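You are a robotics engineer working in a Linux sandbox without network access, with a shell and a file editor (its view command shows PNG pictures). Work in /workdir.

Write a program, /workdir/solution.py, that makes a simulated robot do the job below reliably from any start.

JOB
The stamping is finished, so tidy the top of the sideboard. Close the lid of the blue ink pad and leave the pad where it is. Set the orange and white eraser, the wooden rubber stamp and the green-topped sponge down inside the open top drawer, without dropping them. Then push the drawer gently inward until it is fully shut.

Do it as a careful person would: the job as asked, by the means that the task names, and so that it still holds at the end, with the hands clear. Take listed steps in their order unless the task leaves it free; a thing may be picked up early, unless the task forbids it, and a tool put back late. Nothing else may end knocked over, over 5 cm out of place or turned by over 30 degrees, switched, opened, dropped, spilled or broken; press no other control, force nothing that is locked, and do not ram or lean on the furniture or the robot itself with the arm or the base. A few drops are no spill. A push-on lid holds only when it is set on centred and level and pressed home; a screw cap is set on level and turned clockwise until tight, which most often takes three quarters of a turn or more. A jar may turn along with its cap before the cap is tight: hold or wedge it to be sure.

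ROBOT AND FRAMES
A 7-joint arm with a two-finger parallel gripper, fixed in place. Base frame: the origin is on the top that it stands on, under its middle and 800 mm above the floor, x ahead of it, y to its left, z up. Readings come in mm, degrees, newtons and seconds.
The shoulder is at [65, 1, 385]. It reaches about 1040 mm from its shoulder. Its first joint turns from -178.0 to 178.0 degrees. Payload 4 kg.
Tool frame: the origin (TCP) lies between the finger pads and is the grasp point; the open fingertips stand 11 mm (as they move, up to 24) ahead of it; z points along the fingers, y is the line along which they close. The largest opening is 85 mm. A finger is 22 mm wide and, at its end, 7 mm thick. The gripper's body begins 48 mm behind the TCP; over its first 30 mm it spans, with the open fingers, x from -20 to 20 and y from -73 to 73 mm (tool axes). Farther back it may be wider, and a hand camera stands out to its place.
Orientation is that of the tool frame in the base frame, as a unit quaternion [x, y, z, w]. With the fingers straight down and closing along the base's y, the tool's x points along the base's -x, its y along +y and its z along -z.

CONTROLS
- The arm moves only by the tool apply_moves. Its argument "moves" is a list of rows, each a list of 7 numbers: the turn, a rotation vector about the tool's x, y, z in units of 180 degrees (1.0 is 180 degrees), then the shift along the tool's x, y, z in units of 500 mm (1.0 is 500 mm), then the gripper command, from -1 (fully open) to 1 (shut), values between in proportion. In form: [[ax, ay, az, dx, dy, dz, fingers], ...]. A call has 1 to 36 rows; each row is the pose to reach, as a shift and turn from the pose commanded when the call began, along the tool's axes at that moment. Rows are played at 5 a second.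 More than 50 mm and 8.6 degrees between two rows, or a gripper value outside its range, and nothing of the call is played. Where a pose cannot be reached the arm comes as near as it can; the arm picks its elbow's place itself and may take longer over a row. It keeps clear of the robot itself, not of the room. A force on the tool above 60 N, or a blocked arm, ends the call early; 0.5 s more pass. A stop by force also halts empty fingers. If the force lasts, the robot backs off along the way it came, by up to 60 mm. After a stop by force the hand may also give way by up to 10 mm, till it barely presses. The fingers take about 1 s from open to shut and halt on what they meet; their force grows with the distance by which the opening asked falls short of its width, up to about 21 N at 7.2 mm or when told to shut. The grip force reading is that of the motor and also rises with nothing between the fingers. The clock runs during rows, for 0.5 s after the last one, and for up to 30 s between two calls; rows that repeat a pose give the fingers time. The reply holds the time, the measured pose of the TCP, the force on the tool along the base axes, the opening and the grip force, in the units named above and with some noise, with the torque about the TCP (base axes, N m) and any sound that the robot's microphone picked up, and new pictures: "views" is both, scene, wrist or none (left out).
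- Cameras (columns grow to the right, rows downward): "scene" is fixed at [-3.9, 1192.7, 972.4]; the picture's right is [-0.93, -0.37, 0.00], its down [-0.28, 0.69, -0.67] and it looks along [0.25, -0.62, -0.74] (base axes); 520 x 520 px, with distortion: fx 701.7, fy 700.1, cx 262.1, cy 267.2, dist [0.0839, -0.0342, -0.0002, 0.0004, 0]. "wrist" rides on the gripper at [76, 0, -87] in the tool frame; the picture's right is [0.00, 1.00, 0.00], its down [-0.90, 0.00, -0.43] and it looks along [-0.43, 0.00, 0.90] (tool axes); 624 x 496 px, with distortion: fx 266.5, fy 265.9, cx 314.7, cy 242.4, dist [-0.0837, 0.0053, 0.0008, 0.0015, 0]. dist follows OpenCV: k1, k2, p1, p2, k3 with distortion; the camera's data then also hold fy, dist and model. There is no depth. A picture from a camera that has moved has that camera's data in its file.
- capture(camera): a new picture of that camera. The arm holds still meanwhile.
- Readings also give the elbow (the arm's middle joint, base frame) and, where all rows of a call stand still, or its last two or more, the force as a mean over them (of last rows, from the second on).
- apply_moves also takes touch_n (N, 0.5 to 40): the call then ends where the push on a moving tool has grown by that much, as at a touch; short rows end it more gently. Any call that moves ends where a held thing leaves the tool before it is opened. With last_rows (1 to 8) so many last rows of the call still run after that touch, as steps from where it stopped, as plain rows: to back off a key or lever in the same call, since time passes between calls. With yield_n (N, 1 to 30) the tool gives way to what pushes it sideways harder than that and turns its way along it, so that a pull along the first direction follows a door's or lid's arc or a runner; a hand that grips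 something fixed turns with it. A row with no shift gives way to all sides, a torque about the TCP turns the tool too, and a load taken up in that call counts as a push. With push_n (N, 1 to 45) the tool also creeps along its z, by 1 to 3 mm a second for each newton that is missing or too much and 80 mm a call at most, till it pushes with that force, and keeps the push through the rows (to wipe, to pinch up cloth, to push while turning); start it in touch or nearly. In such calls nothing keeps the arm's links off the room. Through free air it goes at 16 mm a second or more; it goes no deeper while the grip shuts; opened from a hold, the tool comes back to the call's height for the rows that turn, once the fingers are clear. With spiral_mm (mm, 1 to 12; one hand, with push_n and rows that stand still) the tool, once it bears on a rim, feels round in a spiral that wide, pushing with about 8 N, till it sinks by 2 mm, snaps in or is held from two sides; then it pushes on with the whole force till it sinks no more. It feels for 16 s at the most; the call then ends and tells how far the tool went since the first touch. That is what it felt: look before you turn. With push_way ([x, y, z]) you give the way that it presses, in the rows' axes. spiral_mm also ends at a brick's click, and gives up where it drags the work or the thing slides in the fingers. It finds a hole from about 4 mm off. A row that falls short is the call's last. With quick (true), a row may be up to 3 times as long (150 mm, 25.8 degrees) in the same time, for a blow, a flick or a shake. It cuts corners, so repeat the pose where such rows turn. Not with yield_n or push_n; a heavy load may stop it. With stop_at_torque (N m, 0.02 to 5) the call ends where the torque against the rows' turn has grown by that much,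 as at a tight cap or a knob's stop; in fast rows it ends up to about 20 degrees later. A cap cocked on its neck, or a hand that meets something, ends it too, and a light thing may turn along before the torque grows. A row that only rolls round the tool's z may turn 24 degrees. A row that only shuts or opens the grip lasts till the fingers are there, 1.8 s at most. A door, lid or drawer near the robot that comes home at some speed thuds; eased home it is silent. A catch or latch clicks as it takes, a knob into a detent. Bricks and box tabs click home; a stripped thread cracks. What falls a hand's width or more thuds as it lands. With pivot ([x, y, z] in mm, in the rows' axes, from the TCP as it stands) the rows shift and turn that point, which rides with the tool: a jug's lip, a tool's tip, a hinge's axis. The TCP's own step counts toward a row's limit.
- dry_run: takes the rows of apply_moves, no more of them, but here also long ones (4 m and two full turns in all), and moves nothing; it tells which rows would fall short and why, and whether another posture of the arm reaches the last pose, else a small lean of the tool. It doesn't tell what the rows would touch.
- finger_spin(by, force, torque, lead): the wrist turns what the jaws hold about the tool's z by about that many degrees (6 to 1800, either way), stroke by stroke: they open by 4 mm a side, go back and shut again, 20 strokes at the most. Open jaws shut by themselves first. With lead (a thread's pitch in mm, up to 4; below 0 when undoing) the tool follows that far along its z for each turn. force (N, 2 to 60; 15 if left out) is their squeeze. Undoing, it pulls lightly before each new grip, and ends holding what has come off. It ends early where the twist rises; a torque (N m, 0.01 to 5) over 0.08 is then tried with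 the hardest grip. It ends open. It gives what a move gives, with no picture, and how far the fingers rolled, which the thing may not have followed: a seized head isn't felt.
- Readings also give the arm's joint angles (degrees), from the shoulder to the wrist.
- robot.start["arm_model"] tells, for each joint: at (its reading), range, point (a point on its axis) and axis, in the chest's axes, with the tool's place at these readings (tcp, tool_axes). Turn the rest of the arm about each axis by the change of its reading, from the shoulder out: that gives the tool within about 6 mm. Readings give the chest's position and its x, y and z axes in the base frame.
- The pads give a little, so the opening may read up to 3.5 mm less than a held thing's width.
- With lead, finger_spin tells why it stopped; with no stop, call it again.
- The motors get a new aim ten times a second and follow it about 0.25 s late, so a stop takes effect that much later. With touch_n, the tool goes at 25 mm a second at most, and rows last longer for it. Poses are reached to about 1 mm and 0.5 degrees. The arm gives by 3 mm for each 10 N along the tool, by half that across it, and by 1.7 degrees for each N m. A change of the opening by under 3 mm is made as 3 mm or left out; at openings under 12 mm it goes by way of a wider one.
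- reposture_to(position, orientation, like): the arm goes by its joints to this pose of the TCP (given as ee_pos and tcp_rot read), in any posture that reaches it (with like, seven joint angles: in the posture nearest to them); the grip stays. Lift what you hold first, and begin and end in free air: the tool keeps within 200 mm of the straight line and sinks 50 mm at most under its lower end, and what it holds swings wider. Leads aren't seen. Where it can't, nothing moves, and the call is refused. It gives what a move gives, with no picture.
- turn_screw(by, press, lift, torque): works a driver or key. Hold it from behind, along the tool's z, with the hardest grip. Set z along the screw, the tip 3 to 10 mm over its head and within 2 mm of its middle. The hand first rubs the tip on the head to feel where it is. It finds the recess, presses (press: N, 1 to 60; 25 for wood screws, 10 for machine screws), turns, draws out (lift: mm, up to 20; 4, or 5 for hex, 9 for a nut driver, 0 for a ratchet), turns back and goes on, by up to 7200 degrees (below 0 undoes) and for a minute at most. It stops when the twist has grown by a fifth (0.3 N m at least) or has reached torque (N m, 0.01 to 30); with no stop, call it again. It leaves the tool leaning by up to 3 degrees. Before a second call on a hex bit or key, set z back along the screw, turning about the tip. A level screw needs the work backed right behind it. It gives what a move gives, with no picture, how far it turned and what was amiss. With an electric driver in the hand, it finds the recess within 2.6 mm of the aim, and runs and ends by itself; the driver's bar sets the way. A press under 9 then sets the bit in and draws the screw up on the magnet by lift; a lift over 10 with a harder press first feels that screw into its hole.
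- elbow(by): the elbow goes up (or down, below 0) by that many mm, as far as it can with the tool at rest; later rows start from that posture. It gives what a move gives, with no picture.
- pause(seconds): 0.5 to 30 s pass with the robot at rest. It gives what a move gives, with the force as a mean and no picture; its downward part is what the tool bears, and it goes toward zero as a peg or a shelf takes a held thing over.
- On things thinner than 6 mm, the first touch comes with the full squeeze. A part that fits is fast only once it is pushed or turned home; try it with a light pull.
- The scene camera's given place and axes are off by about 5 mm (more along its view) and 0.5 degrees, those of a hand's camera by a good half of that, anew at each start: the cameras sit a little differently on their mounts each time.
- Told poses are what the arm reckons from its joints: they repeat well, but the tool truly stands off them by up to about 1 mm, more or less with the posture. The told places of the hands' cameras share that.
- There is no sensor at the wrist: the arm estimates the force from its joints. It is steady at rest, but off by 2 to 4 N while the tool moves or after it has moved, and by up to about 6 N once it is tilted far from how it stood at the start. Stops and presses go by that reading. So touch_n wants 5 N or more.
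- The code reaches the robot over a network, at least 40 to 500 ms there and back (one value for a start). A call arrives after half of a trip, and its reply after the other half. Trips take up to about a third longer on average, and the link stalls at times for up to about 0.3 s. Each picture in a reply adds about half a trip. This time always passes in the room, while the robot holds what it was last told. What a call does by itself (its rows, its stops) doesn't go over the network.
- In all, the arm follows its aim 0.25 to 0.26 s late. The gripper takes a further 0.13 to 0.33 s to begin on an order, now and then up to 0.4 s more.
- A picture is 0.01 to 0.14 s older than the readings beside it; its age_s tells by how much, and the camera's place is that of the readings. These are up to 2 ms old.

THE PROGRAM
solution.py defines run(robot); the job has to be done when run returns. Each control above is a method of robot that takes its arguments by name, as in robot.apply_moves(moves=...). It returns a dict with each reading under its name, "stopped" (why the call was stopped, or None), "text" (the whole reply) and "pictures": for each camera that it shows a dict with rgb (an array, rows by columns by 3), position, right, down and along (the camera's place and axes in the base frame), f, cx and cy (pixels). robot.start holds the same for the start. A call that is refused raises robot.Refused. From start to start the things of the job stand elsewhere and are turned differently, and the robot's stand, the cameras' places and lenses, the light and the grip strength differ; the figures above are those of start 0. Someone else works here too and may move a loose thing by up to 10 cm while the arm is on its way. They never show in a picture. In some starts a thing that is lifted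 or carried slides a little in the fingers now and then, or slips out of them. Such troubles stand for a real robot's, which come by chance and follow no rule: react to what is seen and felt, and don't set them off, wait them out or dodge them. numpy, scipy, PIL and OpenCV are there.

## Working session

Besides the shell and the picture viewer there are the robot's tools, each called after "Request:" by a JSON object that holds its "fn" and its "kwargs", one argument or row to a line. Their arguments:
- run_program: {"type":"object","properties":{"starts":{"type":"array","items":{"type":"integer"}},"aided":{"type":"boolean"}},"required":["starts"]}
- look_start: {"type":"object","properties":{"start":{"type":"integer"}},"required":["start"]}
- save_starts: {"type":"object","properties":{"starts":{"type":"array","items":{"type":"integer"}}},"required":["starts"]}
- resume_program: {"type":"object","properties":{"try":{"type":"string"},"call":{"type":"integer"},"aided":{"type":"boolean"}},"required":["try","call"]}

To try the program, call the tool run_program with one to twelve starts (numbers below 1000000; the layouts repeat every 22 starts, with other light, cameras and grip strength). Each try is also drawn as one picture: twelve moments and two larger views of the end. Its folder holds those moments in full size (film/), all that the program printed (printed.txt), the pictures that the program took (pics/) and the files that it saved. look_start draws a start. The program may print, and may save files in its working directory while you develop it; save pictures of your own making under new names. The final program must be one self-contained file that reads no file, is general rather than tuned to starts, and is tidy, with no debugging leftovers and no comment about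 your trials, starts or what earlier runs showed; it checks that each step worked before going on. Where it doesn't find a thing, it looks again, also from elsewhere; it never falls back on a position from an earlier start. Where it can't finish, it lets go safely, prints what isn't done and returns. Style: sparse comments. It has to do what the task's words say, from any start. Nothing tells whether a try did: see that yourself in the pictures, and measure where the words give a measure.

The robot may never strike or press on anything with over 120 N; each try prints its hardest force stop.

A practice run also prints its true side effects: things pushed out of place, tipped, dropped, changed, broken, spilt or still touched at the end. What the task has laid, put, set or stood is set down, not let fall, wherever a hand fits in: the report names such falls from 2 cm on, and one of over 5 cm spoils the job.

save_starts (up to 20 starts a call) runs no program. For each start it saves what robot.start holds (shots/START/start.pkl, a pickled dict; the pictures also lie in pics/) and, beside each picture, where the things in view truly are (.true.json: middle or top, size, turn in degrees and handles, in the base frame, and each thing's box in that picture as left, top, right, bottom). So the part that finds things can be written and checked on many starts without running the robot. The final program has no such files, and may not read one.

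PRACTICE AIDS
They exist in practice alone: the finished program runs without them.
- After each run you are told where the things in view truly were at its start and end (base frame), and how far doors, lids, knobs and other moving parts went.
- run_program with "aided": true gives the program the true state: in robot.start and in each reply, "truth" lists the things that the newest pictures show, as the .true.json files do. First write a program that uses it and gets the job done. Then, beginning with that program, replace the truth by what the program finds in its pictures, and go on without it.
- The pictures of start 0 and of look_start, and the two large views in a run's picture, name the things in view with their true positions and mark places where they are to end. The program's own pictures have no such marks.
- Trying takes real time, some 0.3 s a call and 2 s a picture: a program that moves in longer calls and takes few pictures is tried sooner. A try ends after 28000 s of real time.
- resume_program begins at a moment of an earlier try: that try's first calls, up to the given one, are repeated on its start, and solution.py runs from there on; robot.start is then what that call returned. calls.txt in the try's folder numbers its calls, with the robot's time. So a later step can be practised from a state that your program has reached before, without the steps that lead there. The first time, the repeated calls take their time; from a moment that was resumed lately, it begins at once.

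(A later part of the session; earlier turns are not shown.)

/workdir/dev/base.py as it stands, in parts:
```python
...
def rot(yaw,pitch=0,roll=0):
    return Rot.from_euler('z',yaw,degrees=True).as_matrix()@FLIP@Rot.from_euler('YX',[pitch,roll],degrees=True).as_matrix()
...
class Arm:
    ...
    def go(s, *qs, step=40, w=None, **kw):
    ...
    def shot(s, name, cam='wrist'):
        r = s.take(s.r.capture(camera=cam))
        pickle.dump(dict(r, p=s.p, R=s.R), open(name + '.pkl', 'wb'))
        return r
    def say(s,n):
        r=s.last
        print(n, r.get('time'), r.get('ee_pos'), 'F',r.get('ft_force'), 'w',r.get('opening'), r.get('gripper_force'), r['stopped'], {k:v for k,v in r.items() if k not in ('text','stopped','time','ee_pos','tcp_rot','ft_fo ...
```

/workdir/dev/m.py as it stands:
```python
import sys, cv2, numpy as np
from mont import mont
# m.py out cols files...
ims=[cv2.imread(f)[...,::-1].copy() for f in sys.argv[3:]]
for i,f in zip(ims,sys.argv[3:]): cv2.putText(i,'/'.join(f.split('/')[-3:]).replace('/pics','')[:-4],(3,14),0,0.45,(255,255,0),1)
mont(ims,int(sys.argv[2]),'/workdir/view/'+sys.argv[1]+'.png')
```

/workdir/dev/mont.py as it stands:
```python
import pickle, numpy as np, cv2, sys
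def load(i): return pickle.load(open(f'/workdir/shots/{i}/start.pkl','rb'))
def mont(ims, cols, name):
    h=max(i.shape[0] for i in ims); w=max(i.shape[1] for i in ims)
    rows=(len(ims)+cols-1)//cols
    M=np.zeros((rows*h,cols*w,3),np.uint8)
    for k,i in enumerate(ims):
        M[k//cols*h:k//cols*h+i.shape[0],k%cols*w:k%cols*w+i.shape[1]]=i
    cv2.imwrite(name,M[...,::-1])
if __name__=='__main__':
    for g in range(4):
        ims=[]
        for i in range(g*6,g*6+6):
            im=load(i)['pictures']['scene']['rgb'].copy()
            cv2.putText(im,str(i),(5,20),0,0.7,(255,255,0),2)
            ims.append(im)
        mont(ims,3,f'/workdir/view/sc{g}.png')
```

```bash
cd /workdir; tail -n +1 runs/004_start0/printed.txt | sed -e "s/'stops so far': '1, the hardest at 60 N'//; s/; the commanded pose.*//" | cut -c1-250 | head -44
```

```text
behind 17.2 [541.9, 349.0, 90.3] F [-0.8, -1.3, -0.1] w 0.0 16.8 None {}
lid 19.0 [528.6, 362.8, 90.2] F [-1.2, -1.2, 0.2] w 0.0 17.3 None {}
-30 58 99.4 [482.0, 409.0, 6.0]
lid 20.6 [521.4, 370.1, 90.0] F [-0.6, -1.4, -3.0] w 0.0 17.0 None {}
-20 58 91.1 [482.0, 409.0, 6.0]
lid 22.2 [514.1, 376.8, 90.2] F [-0.5, -0.6, -0.7] w 0.0 17.3 None {}
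-10 58 82.0 [482.0, 409.0, 6.0]
lid 23.8 [506.8, 384.0, 90.4] F [-0.7, -2.5, -2.0] w 0.0 17.0 None {}
0 58 72.2 [482.0, 409.0, 6.0]
lid 25.4 [500.1, 391.8, 88.8] F [-1.1, -0.4, -2.1] w 0.0 17.0 None {}
10 57 62.8 [482.0, 409.0, 6.0]
lid 27.0 [492.8, 398.0, 85.7] F [-1.1, -1.0, -2.0] w 0.0 17.1 None {}
20 53 53.4 [482.0, 409.0, 6.0]
lid 28.8 [485.7, 404.9, 77.1] F [-1.1, -2.3, -2.6] w 0.0 17.6 None {}
30 45 41.0 [482.0, 409.0, 6.0]
lid 30.6 [478.7, 412.6, 64.7] F [-0.3, -2.1, -0.3] w 0.0 17.1 None {}
40 33 26.0 [482.0, 409.0, 6.0]
lid 32.2 [475.0, 415.3, 56.4] F [-1.1, -1.6, -1.2] w 0.0 16.7 None {}
45 24 17.2 [482.0, 409.0, 6.0]
lid 33.6 [475.1, 415.7, 50.3] F [-0.6, -1.1, -0.1] w 0.0 17.3 None {}
45 18 11.3 [482.0, 409.0, 6.0]
press 36.8 [474.8, 416.2, 40.3] F [-1.4, -1.7, -0.7] w 0.0 16.9 None {}
{'name': 'ink pad lid', 'centre': [482.0, 409.0, 14.0], 'handles': [[456.0, 435.0, 14.0]], 'moves': 'turns', 'axis': [0.71, 0.71, 0.0], 'pivot': [507.0, 384.0, 8.0], 'now': 1.5, 'shut_open': [0.0, 180.0]}
at 47.5 [208.1, 262.4, 25.7] F [0.2, -1.8, -0.8] w 45.1 0.0 None {}
grip 49.3 [208.1, 262.5, 26.0] F [0.1, -1.8, -0.5] w 22.1 20.2 None {'mean force': [0.16, -1.81, -0.65]}
lift 51.7 [207.0, 261.9, 136.4] F [-1.0, -0.3, -1.8] w 22.1 21.2 None {}
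{'name': 'eraser', 'centre': [207.0, 262.0, 116.0], 'size': [62.0, 22.0, 12.0], 'yaw': -19.0, 'tilt': 0, 'foot_top_z': [110.0, 122.0]}
over 54.9 [308.1, 556.1, 137.1] F [-1.7, -1.8, -1.3] w 22.1 20.7 None {}
low 57.6 [298.0, 567.9, -64.4] F [-1.2, 0.1, -1.5] w 22.1 20.9 stopped in row 11: the force on the tool passed its limit at 60 N (the readings are from after the stop)
down 59.1 [297.0, 568.7, -63.9] F [-3.8, -2.0, -1.6] w 22.1 20.7 stopped in row 2: the force on the tool changed by as much as was asked
open 60.7 [296.3, 569.5, -64.2] F [-3.3, 1.4, -1.2] w 35.7 0.0 None {'mean force': [-3.61, 0.86, -1.44], 'heard': 'thud', }
at 70.3 [407.7, 482.3, 69.8] F [-1.2, -1.4, -2.4] w 60.5 0.1 None {}
grip 72.3 [407.5, 482.4, 70.0] F [-0.5, -1.4, -1.8] w 31.3 20.4 None {'mean force': [-0.57, -1.35, -1.99], }
lift 74.7 [408.5, 481.6, 179.6] F [-1.6, -1.7, -1.7] w 31.3 20.9 None {}
{'name': 'rubber stamp', 'centre': [409.0, 481.0, 149.0], 'size': [62.0, 32.0, 78.0], 'yaw': 145.0, 'tilt': 0, 'foot_top_z': [109.0, 188.0], 'handles': [[409.0, 481.0, 170.0]]}
over 78.1 [214.3, 507.5, 179.1] F [-1.1, -0.4, -1.1] w 31.3 20.6 None {}
low 81.5 [215.6, 505.8, -129.0] F [-1.9, -0.8, -2.4] w 31.3 21.2 None {}
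down 83.8 [215.8, 507.0, -136.8] F [-1.6, -1.3, -1.0] w 31.3 21.0 stopped in row 6: the force on the tool changed by as much as was asked
open 85.6 [215.9, 506.9, -136.8] F [-1.5, -1.2, -1.7] w 45.6 0.1 None {'mean force': [-1.59, -1.14, -1.6], }
at 95.6 [349.1, 382.9, 22.8] F [-0.9, -0.9, -1.4] w 85.3 0.1 None {}
grip 99.3 [349.8, 383.9, 26.7] F [-1.4, -1.4, 7.2] w 26.9 18.5 None {'mean force': [-1.31, -0.95, 3.05], }
lift 101.7 [348.5, 382.1, 129.8] F [-1.9, -1.7, -1.1] w 26.0 16.5 None {}
{'name': 'sponge', 'centre': [349.0, 381.0, 114.0], 'corners': [[301.0, 400.0, 108.0], [347.0, 330.0, 102.0], [398.0, 368.0, 103.0], [351.0, 432.0, 103.0]], 'top_z': 132.0}
over 105.3 [274.2, 601.5, 133.0] F [-1.4, -0.2, -1.7] w 26.0 17.5 None {}
```

View /workdir/runs/004_start0/film.png

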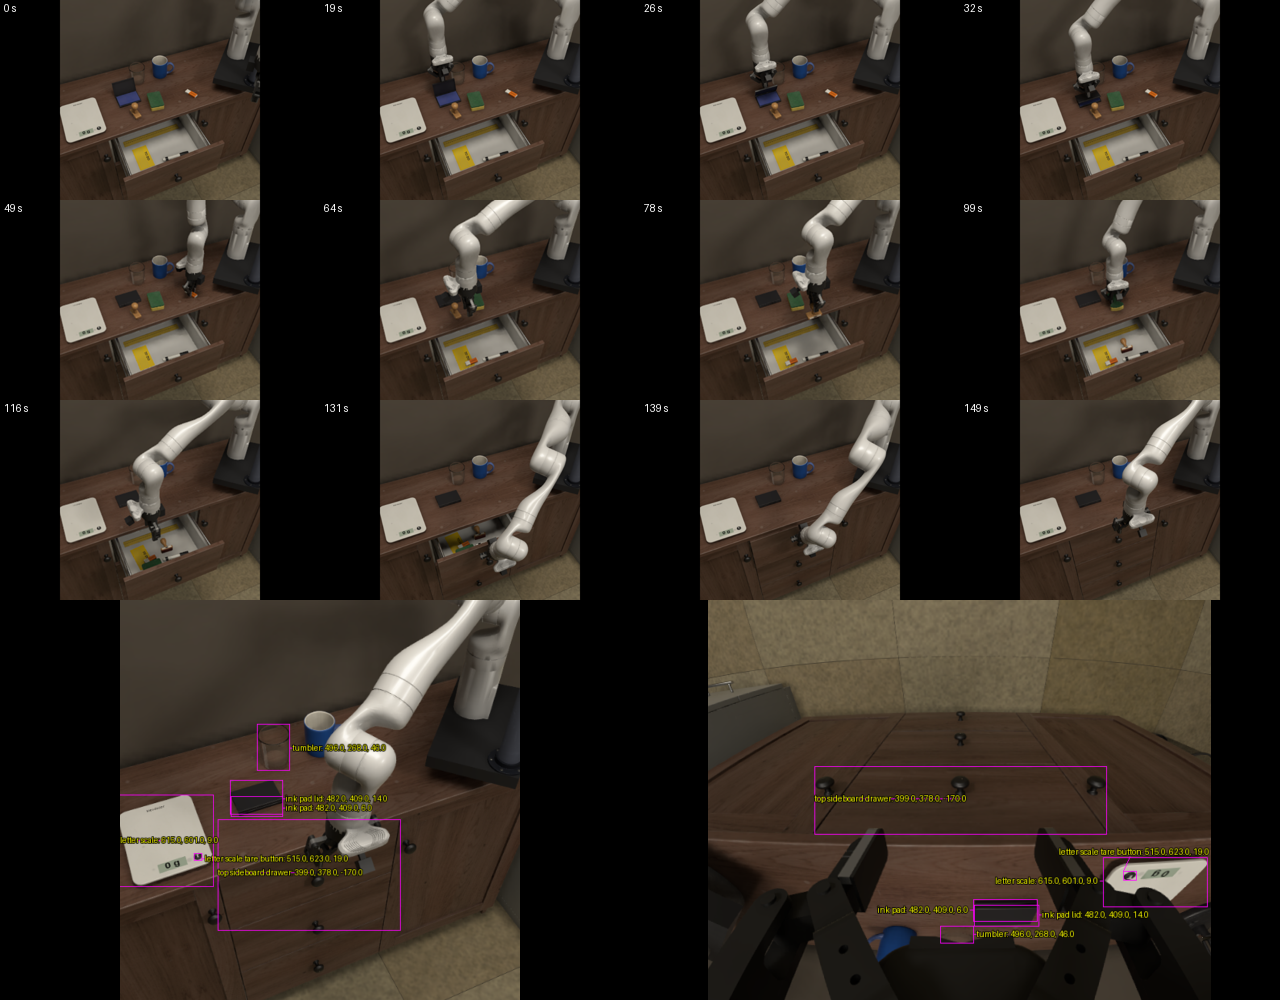

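```bash
cd /workdir
cat > dev/mp.py <<'E'
import sys, cv2, numpy as np, pickle
from mont import mont
# mp.py out cols dir names...
ims=[]
for n in sys.argv[4:]:
    r=pickle.load(open(f'{sys.argv[3]}/{n}.pkl','rb')); i=list(r['pictures'].values())[0]['rgb'].copy(); cv2.putText(i,n,(3,14),0,0.5,(255,255,0),1); ims.append(cv2.resize(i,None,fx=.75,fy=.75,interpolation=cv2.INTER_AREA))
mont(ims,int(sys.argv[2]),'/workdir/view/'+sys.argv[1]+'.png')
E
python3 dev/mp.py a 4 runs/004_start0 s1 s2 s3 pad2 aser2 aser4 tamp2 tamp4 onge2 onge4 onge6 push4
```

```text
(no output)
```

View /workdir/view/a.png

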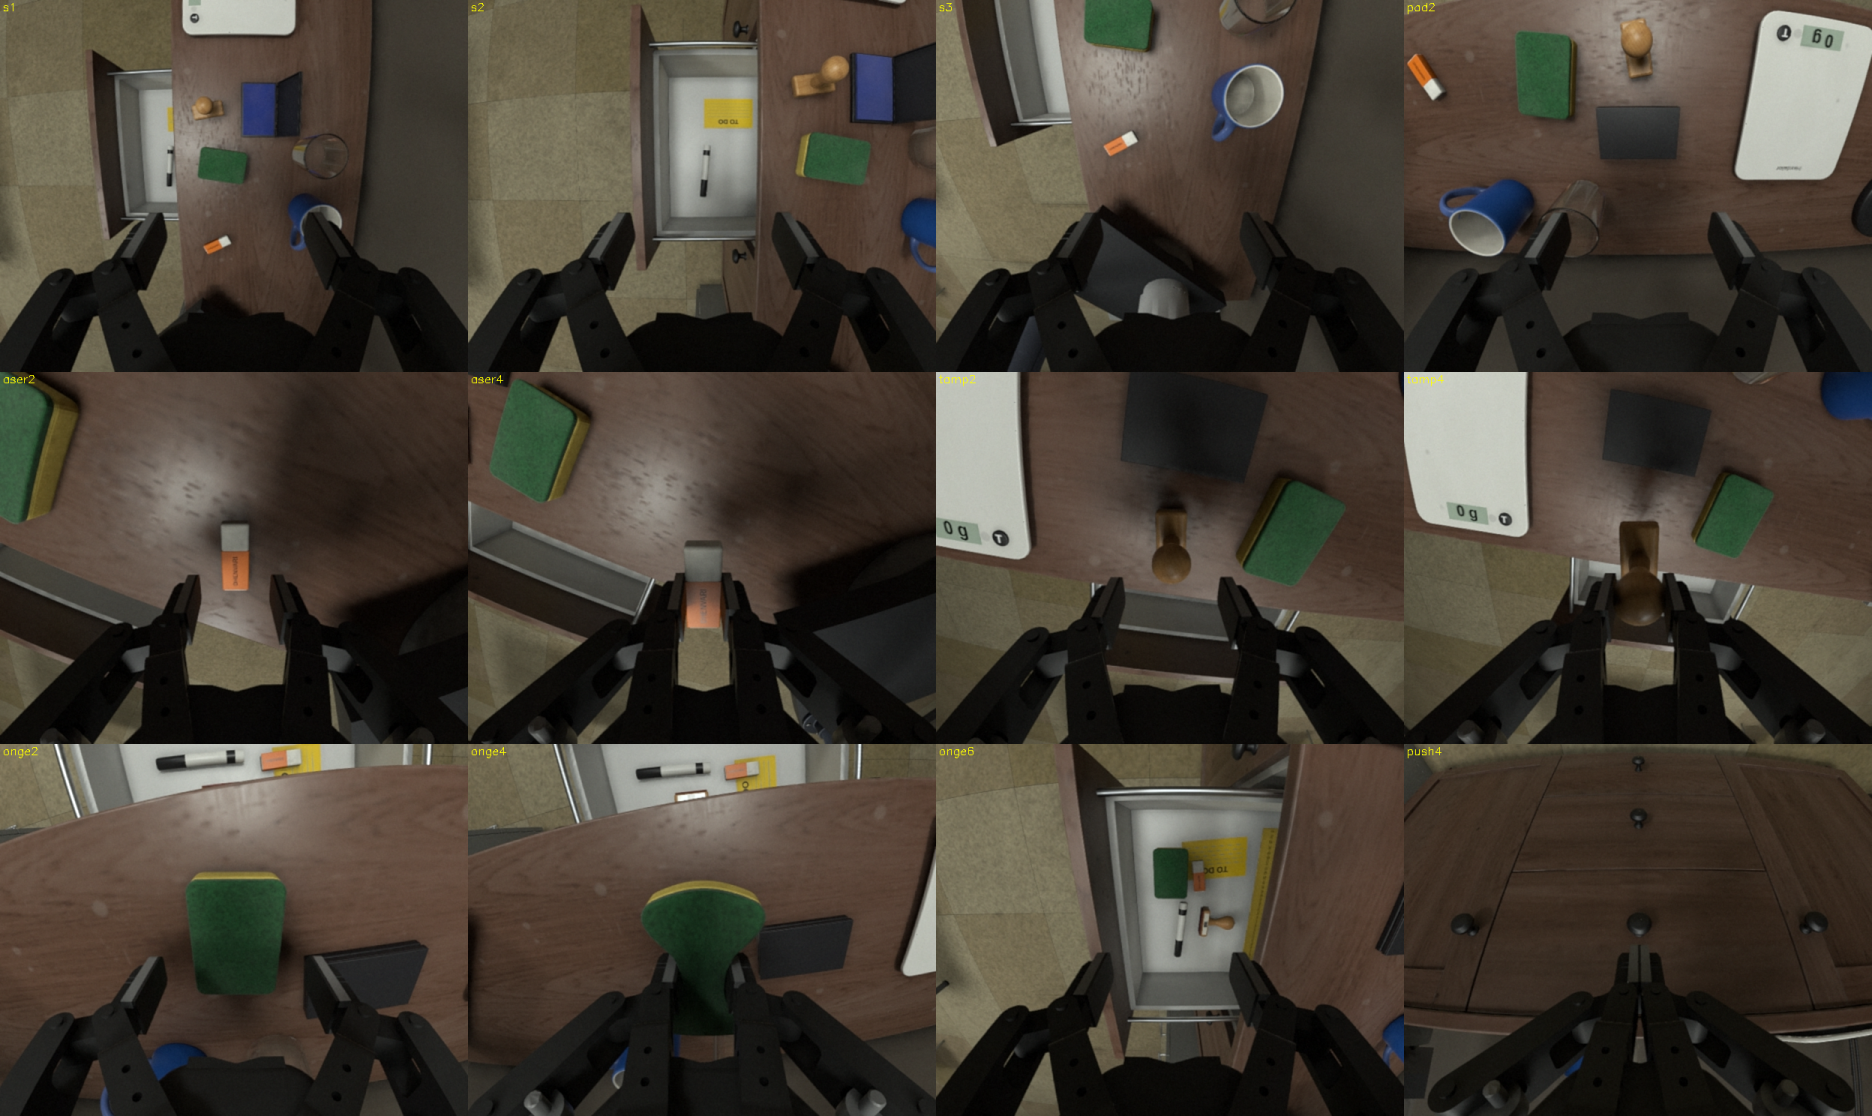

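```bash
cd /workdir; cat dev/base.py > solution.py; cat >> solution.py <<'E'

def run(robot):
    a = Arm(robot); T=a.T
    v = np.array(T['top sideboard drawer']['axis']); v/=np.linalg.norm(v); u = np.array([v[1], -v[0], 0])
    O = np.array(T['top sideboard drawer inside']['top']); O[2]=0
    P = lambda a_, b, z: O + a_*u + b*v + [0,0,z]
    yaw = np.degrees(np.arctan2(u[1],u[0]))
    pickle.dump(robot.start,open('start.pkl','wb'))
    def el(n):
        print(n, 'elbow v', round((np.array(a.last['elbow'])-O)@v), a.last['joint angles'], a.last['stopped'], np.round(a.p-a.q[:3]))
    a.go(np.r_[P(-60,70,230), yaw,15,0]); el('s1'); a.shot('s1')
    a.go(np.r_[P(0,-200,300), yaw,15,0]); el('s2'); a.shot('s2')
    a.go(np.r_[P(-170,-200,300), yaw,0,0]); el('s3'); a.shot('s3')
    H=np.array(T['ink pad lid']['pivot'])
    a.go(np.r_[H+v*0+[0,0,150], yaw+90,0,0]); el('pad'); a.shot('pad')
    for name in ('rubber stamp','sponge','eraser'):
        t=T[name]; c=np.array(t['centre']); c[2]=0
        rad=c[:2]-[60,0]; d=np.linalg.norm(rad); az=np.degrees(np.arctan2(rad[1],rad[0]))
        tilt=0 if d>290 else 25
        R=rot(az,-tilt,0)
        a.go(np.r_[c-R[:,2]*(190 if tilt else 135),az,-tilt,0]); el(name); a.shot(name[-4:])
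    a.shot('sc','scene')
E
```

```text
(no output)
```

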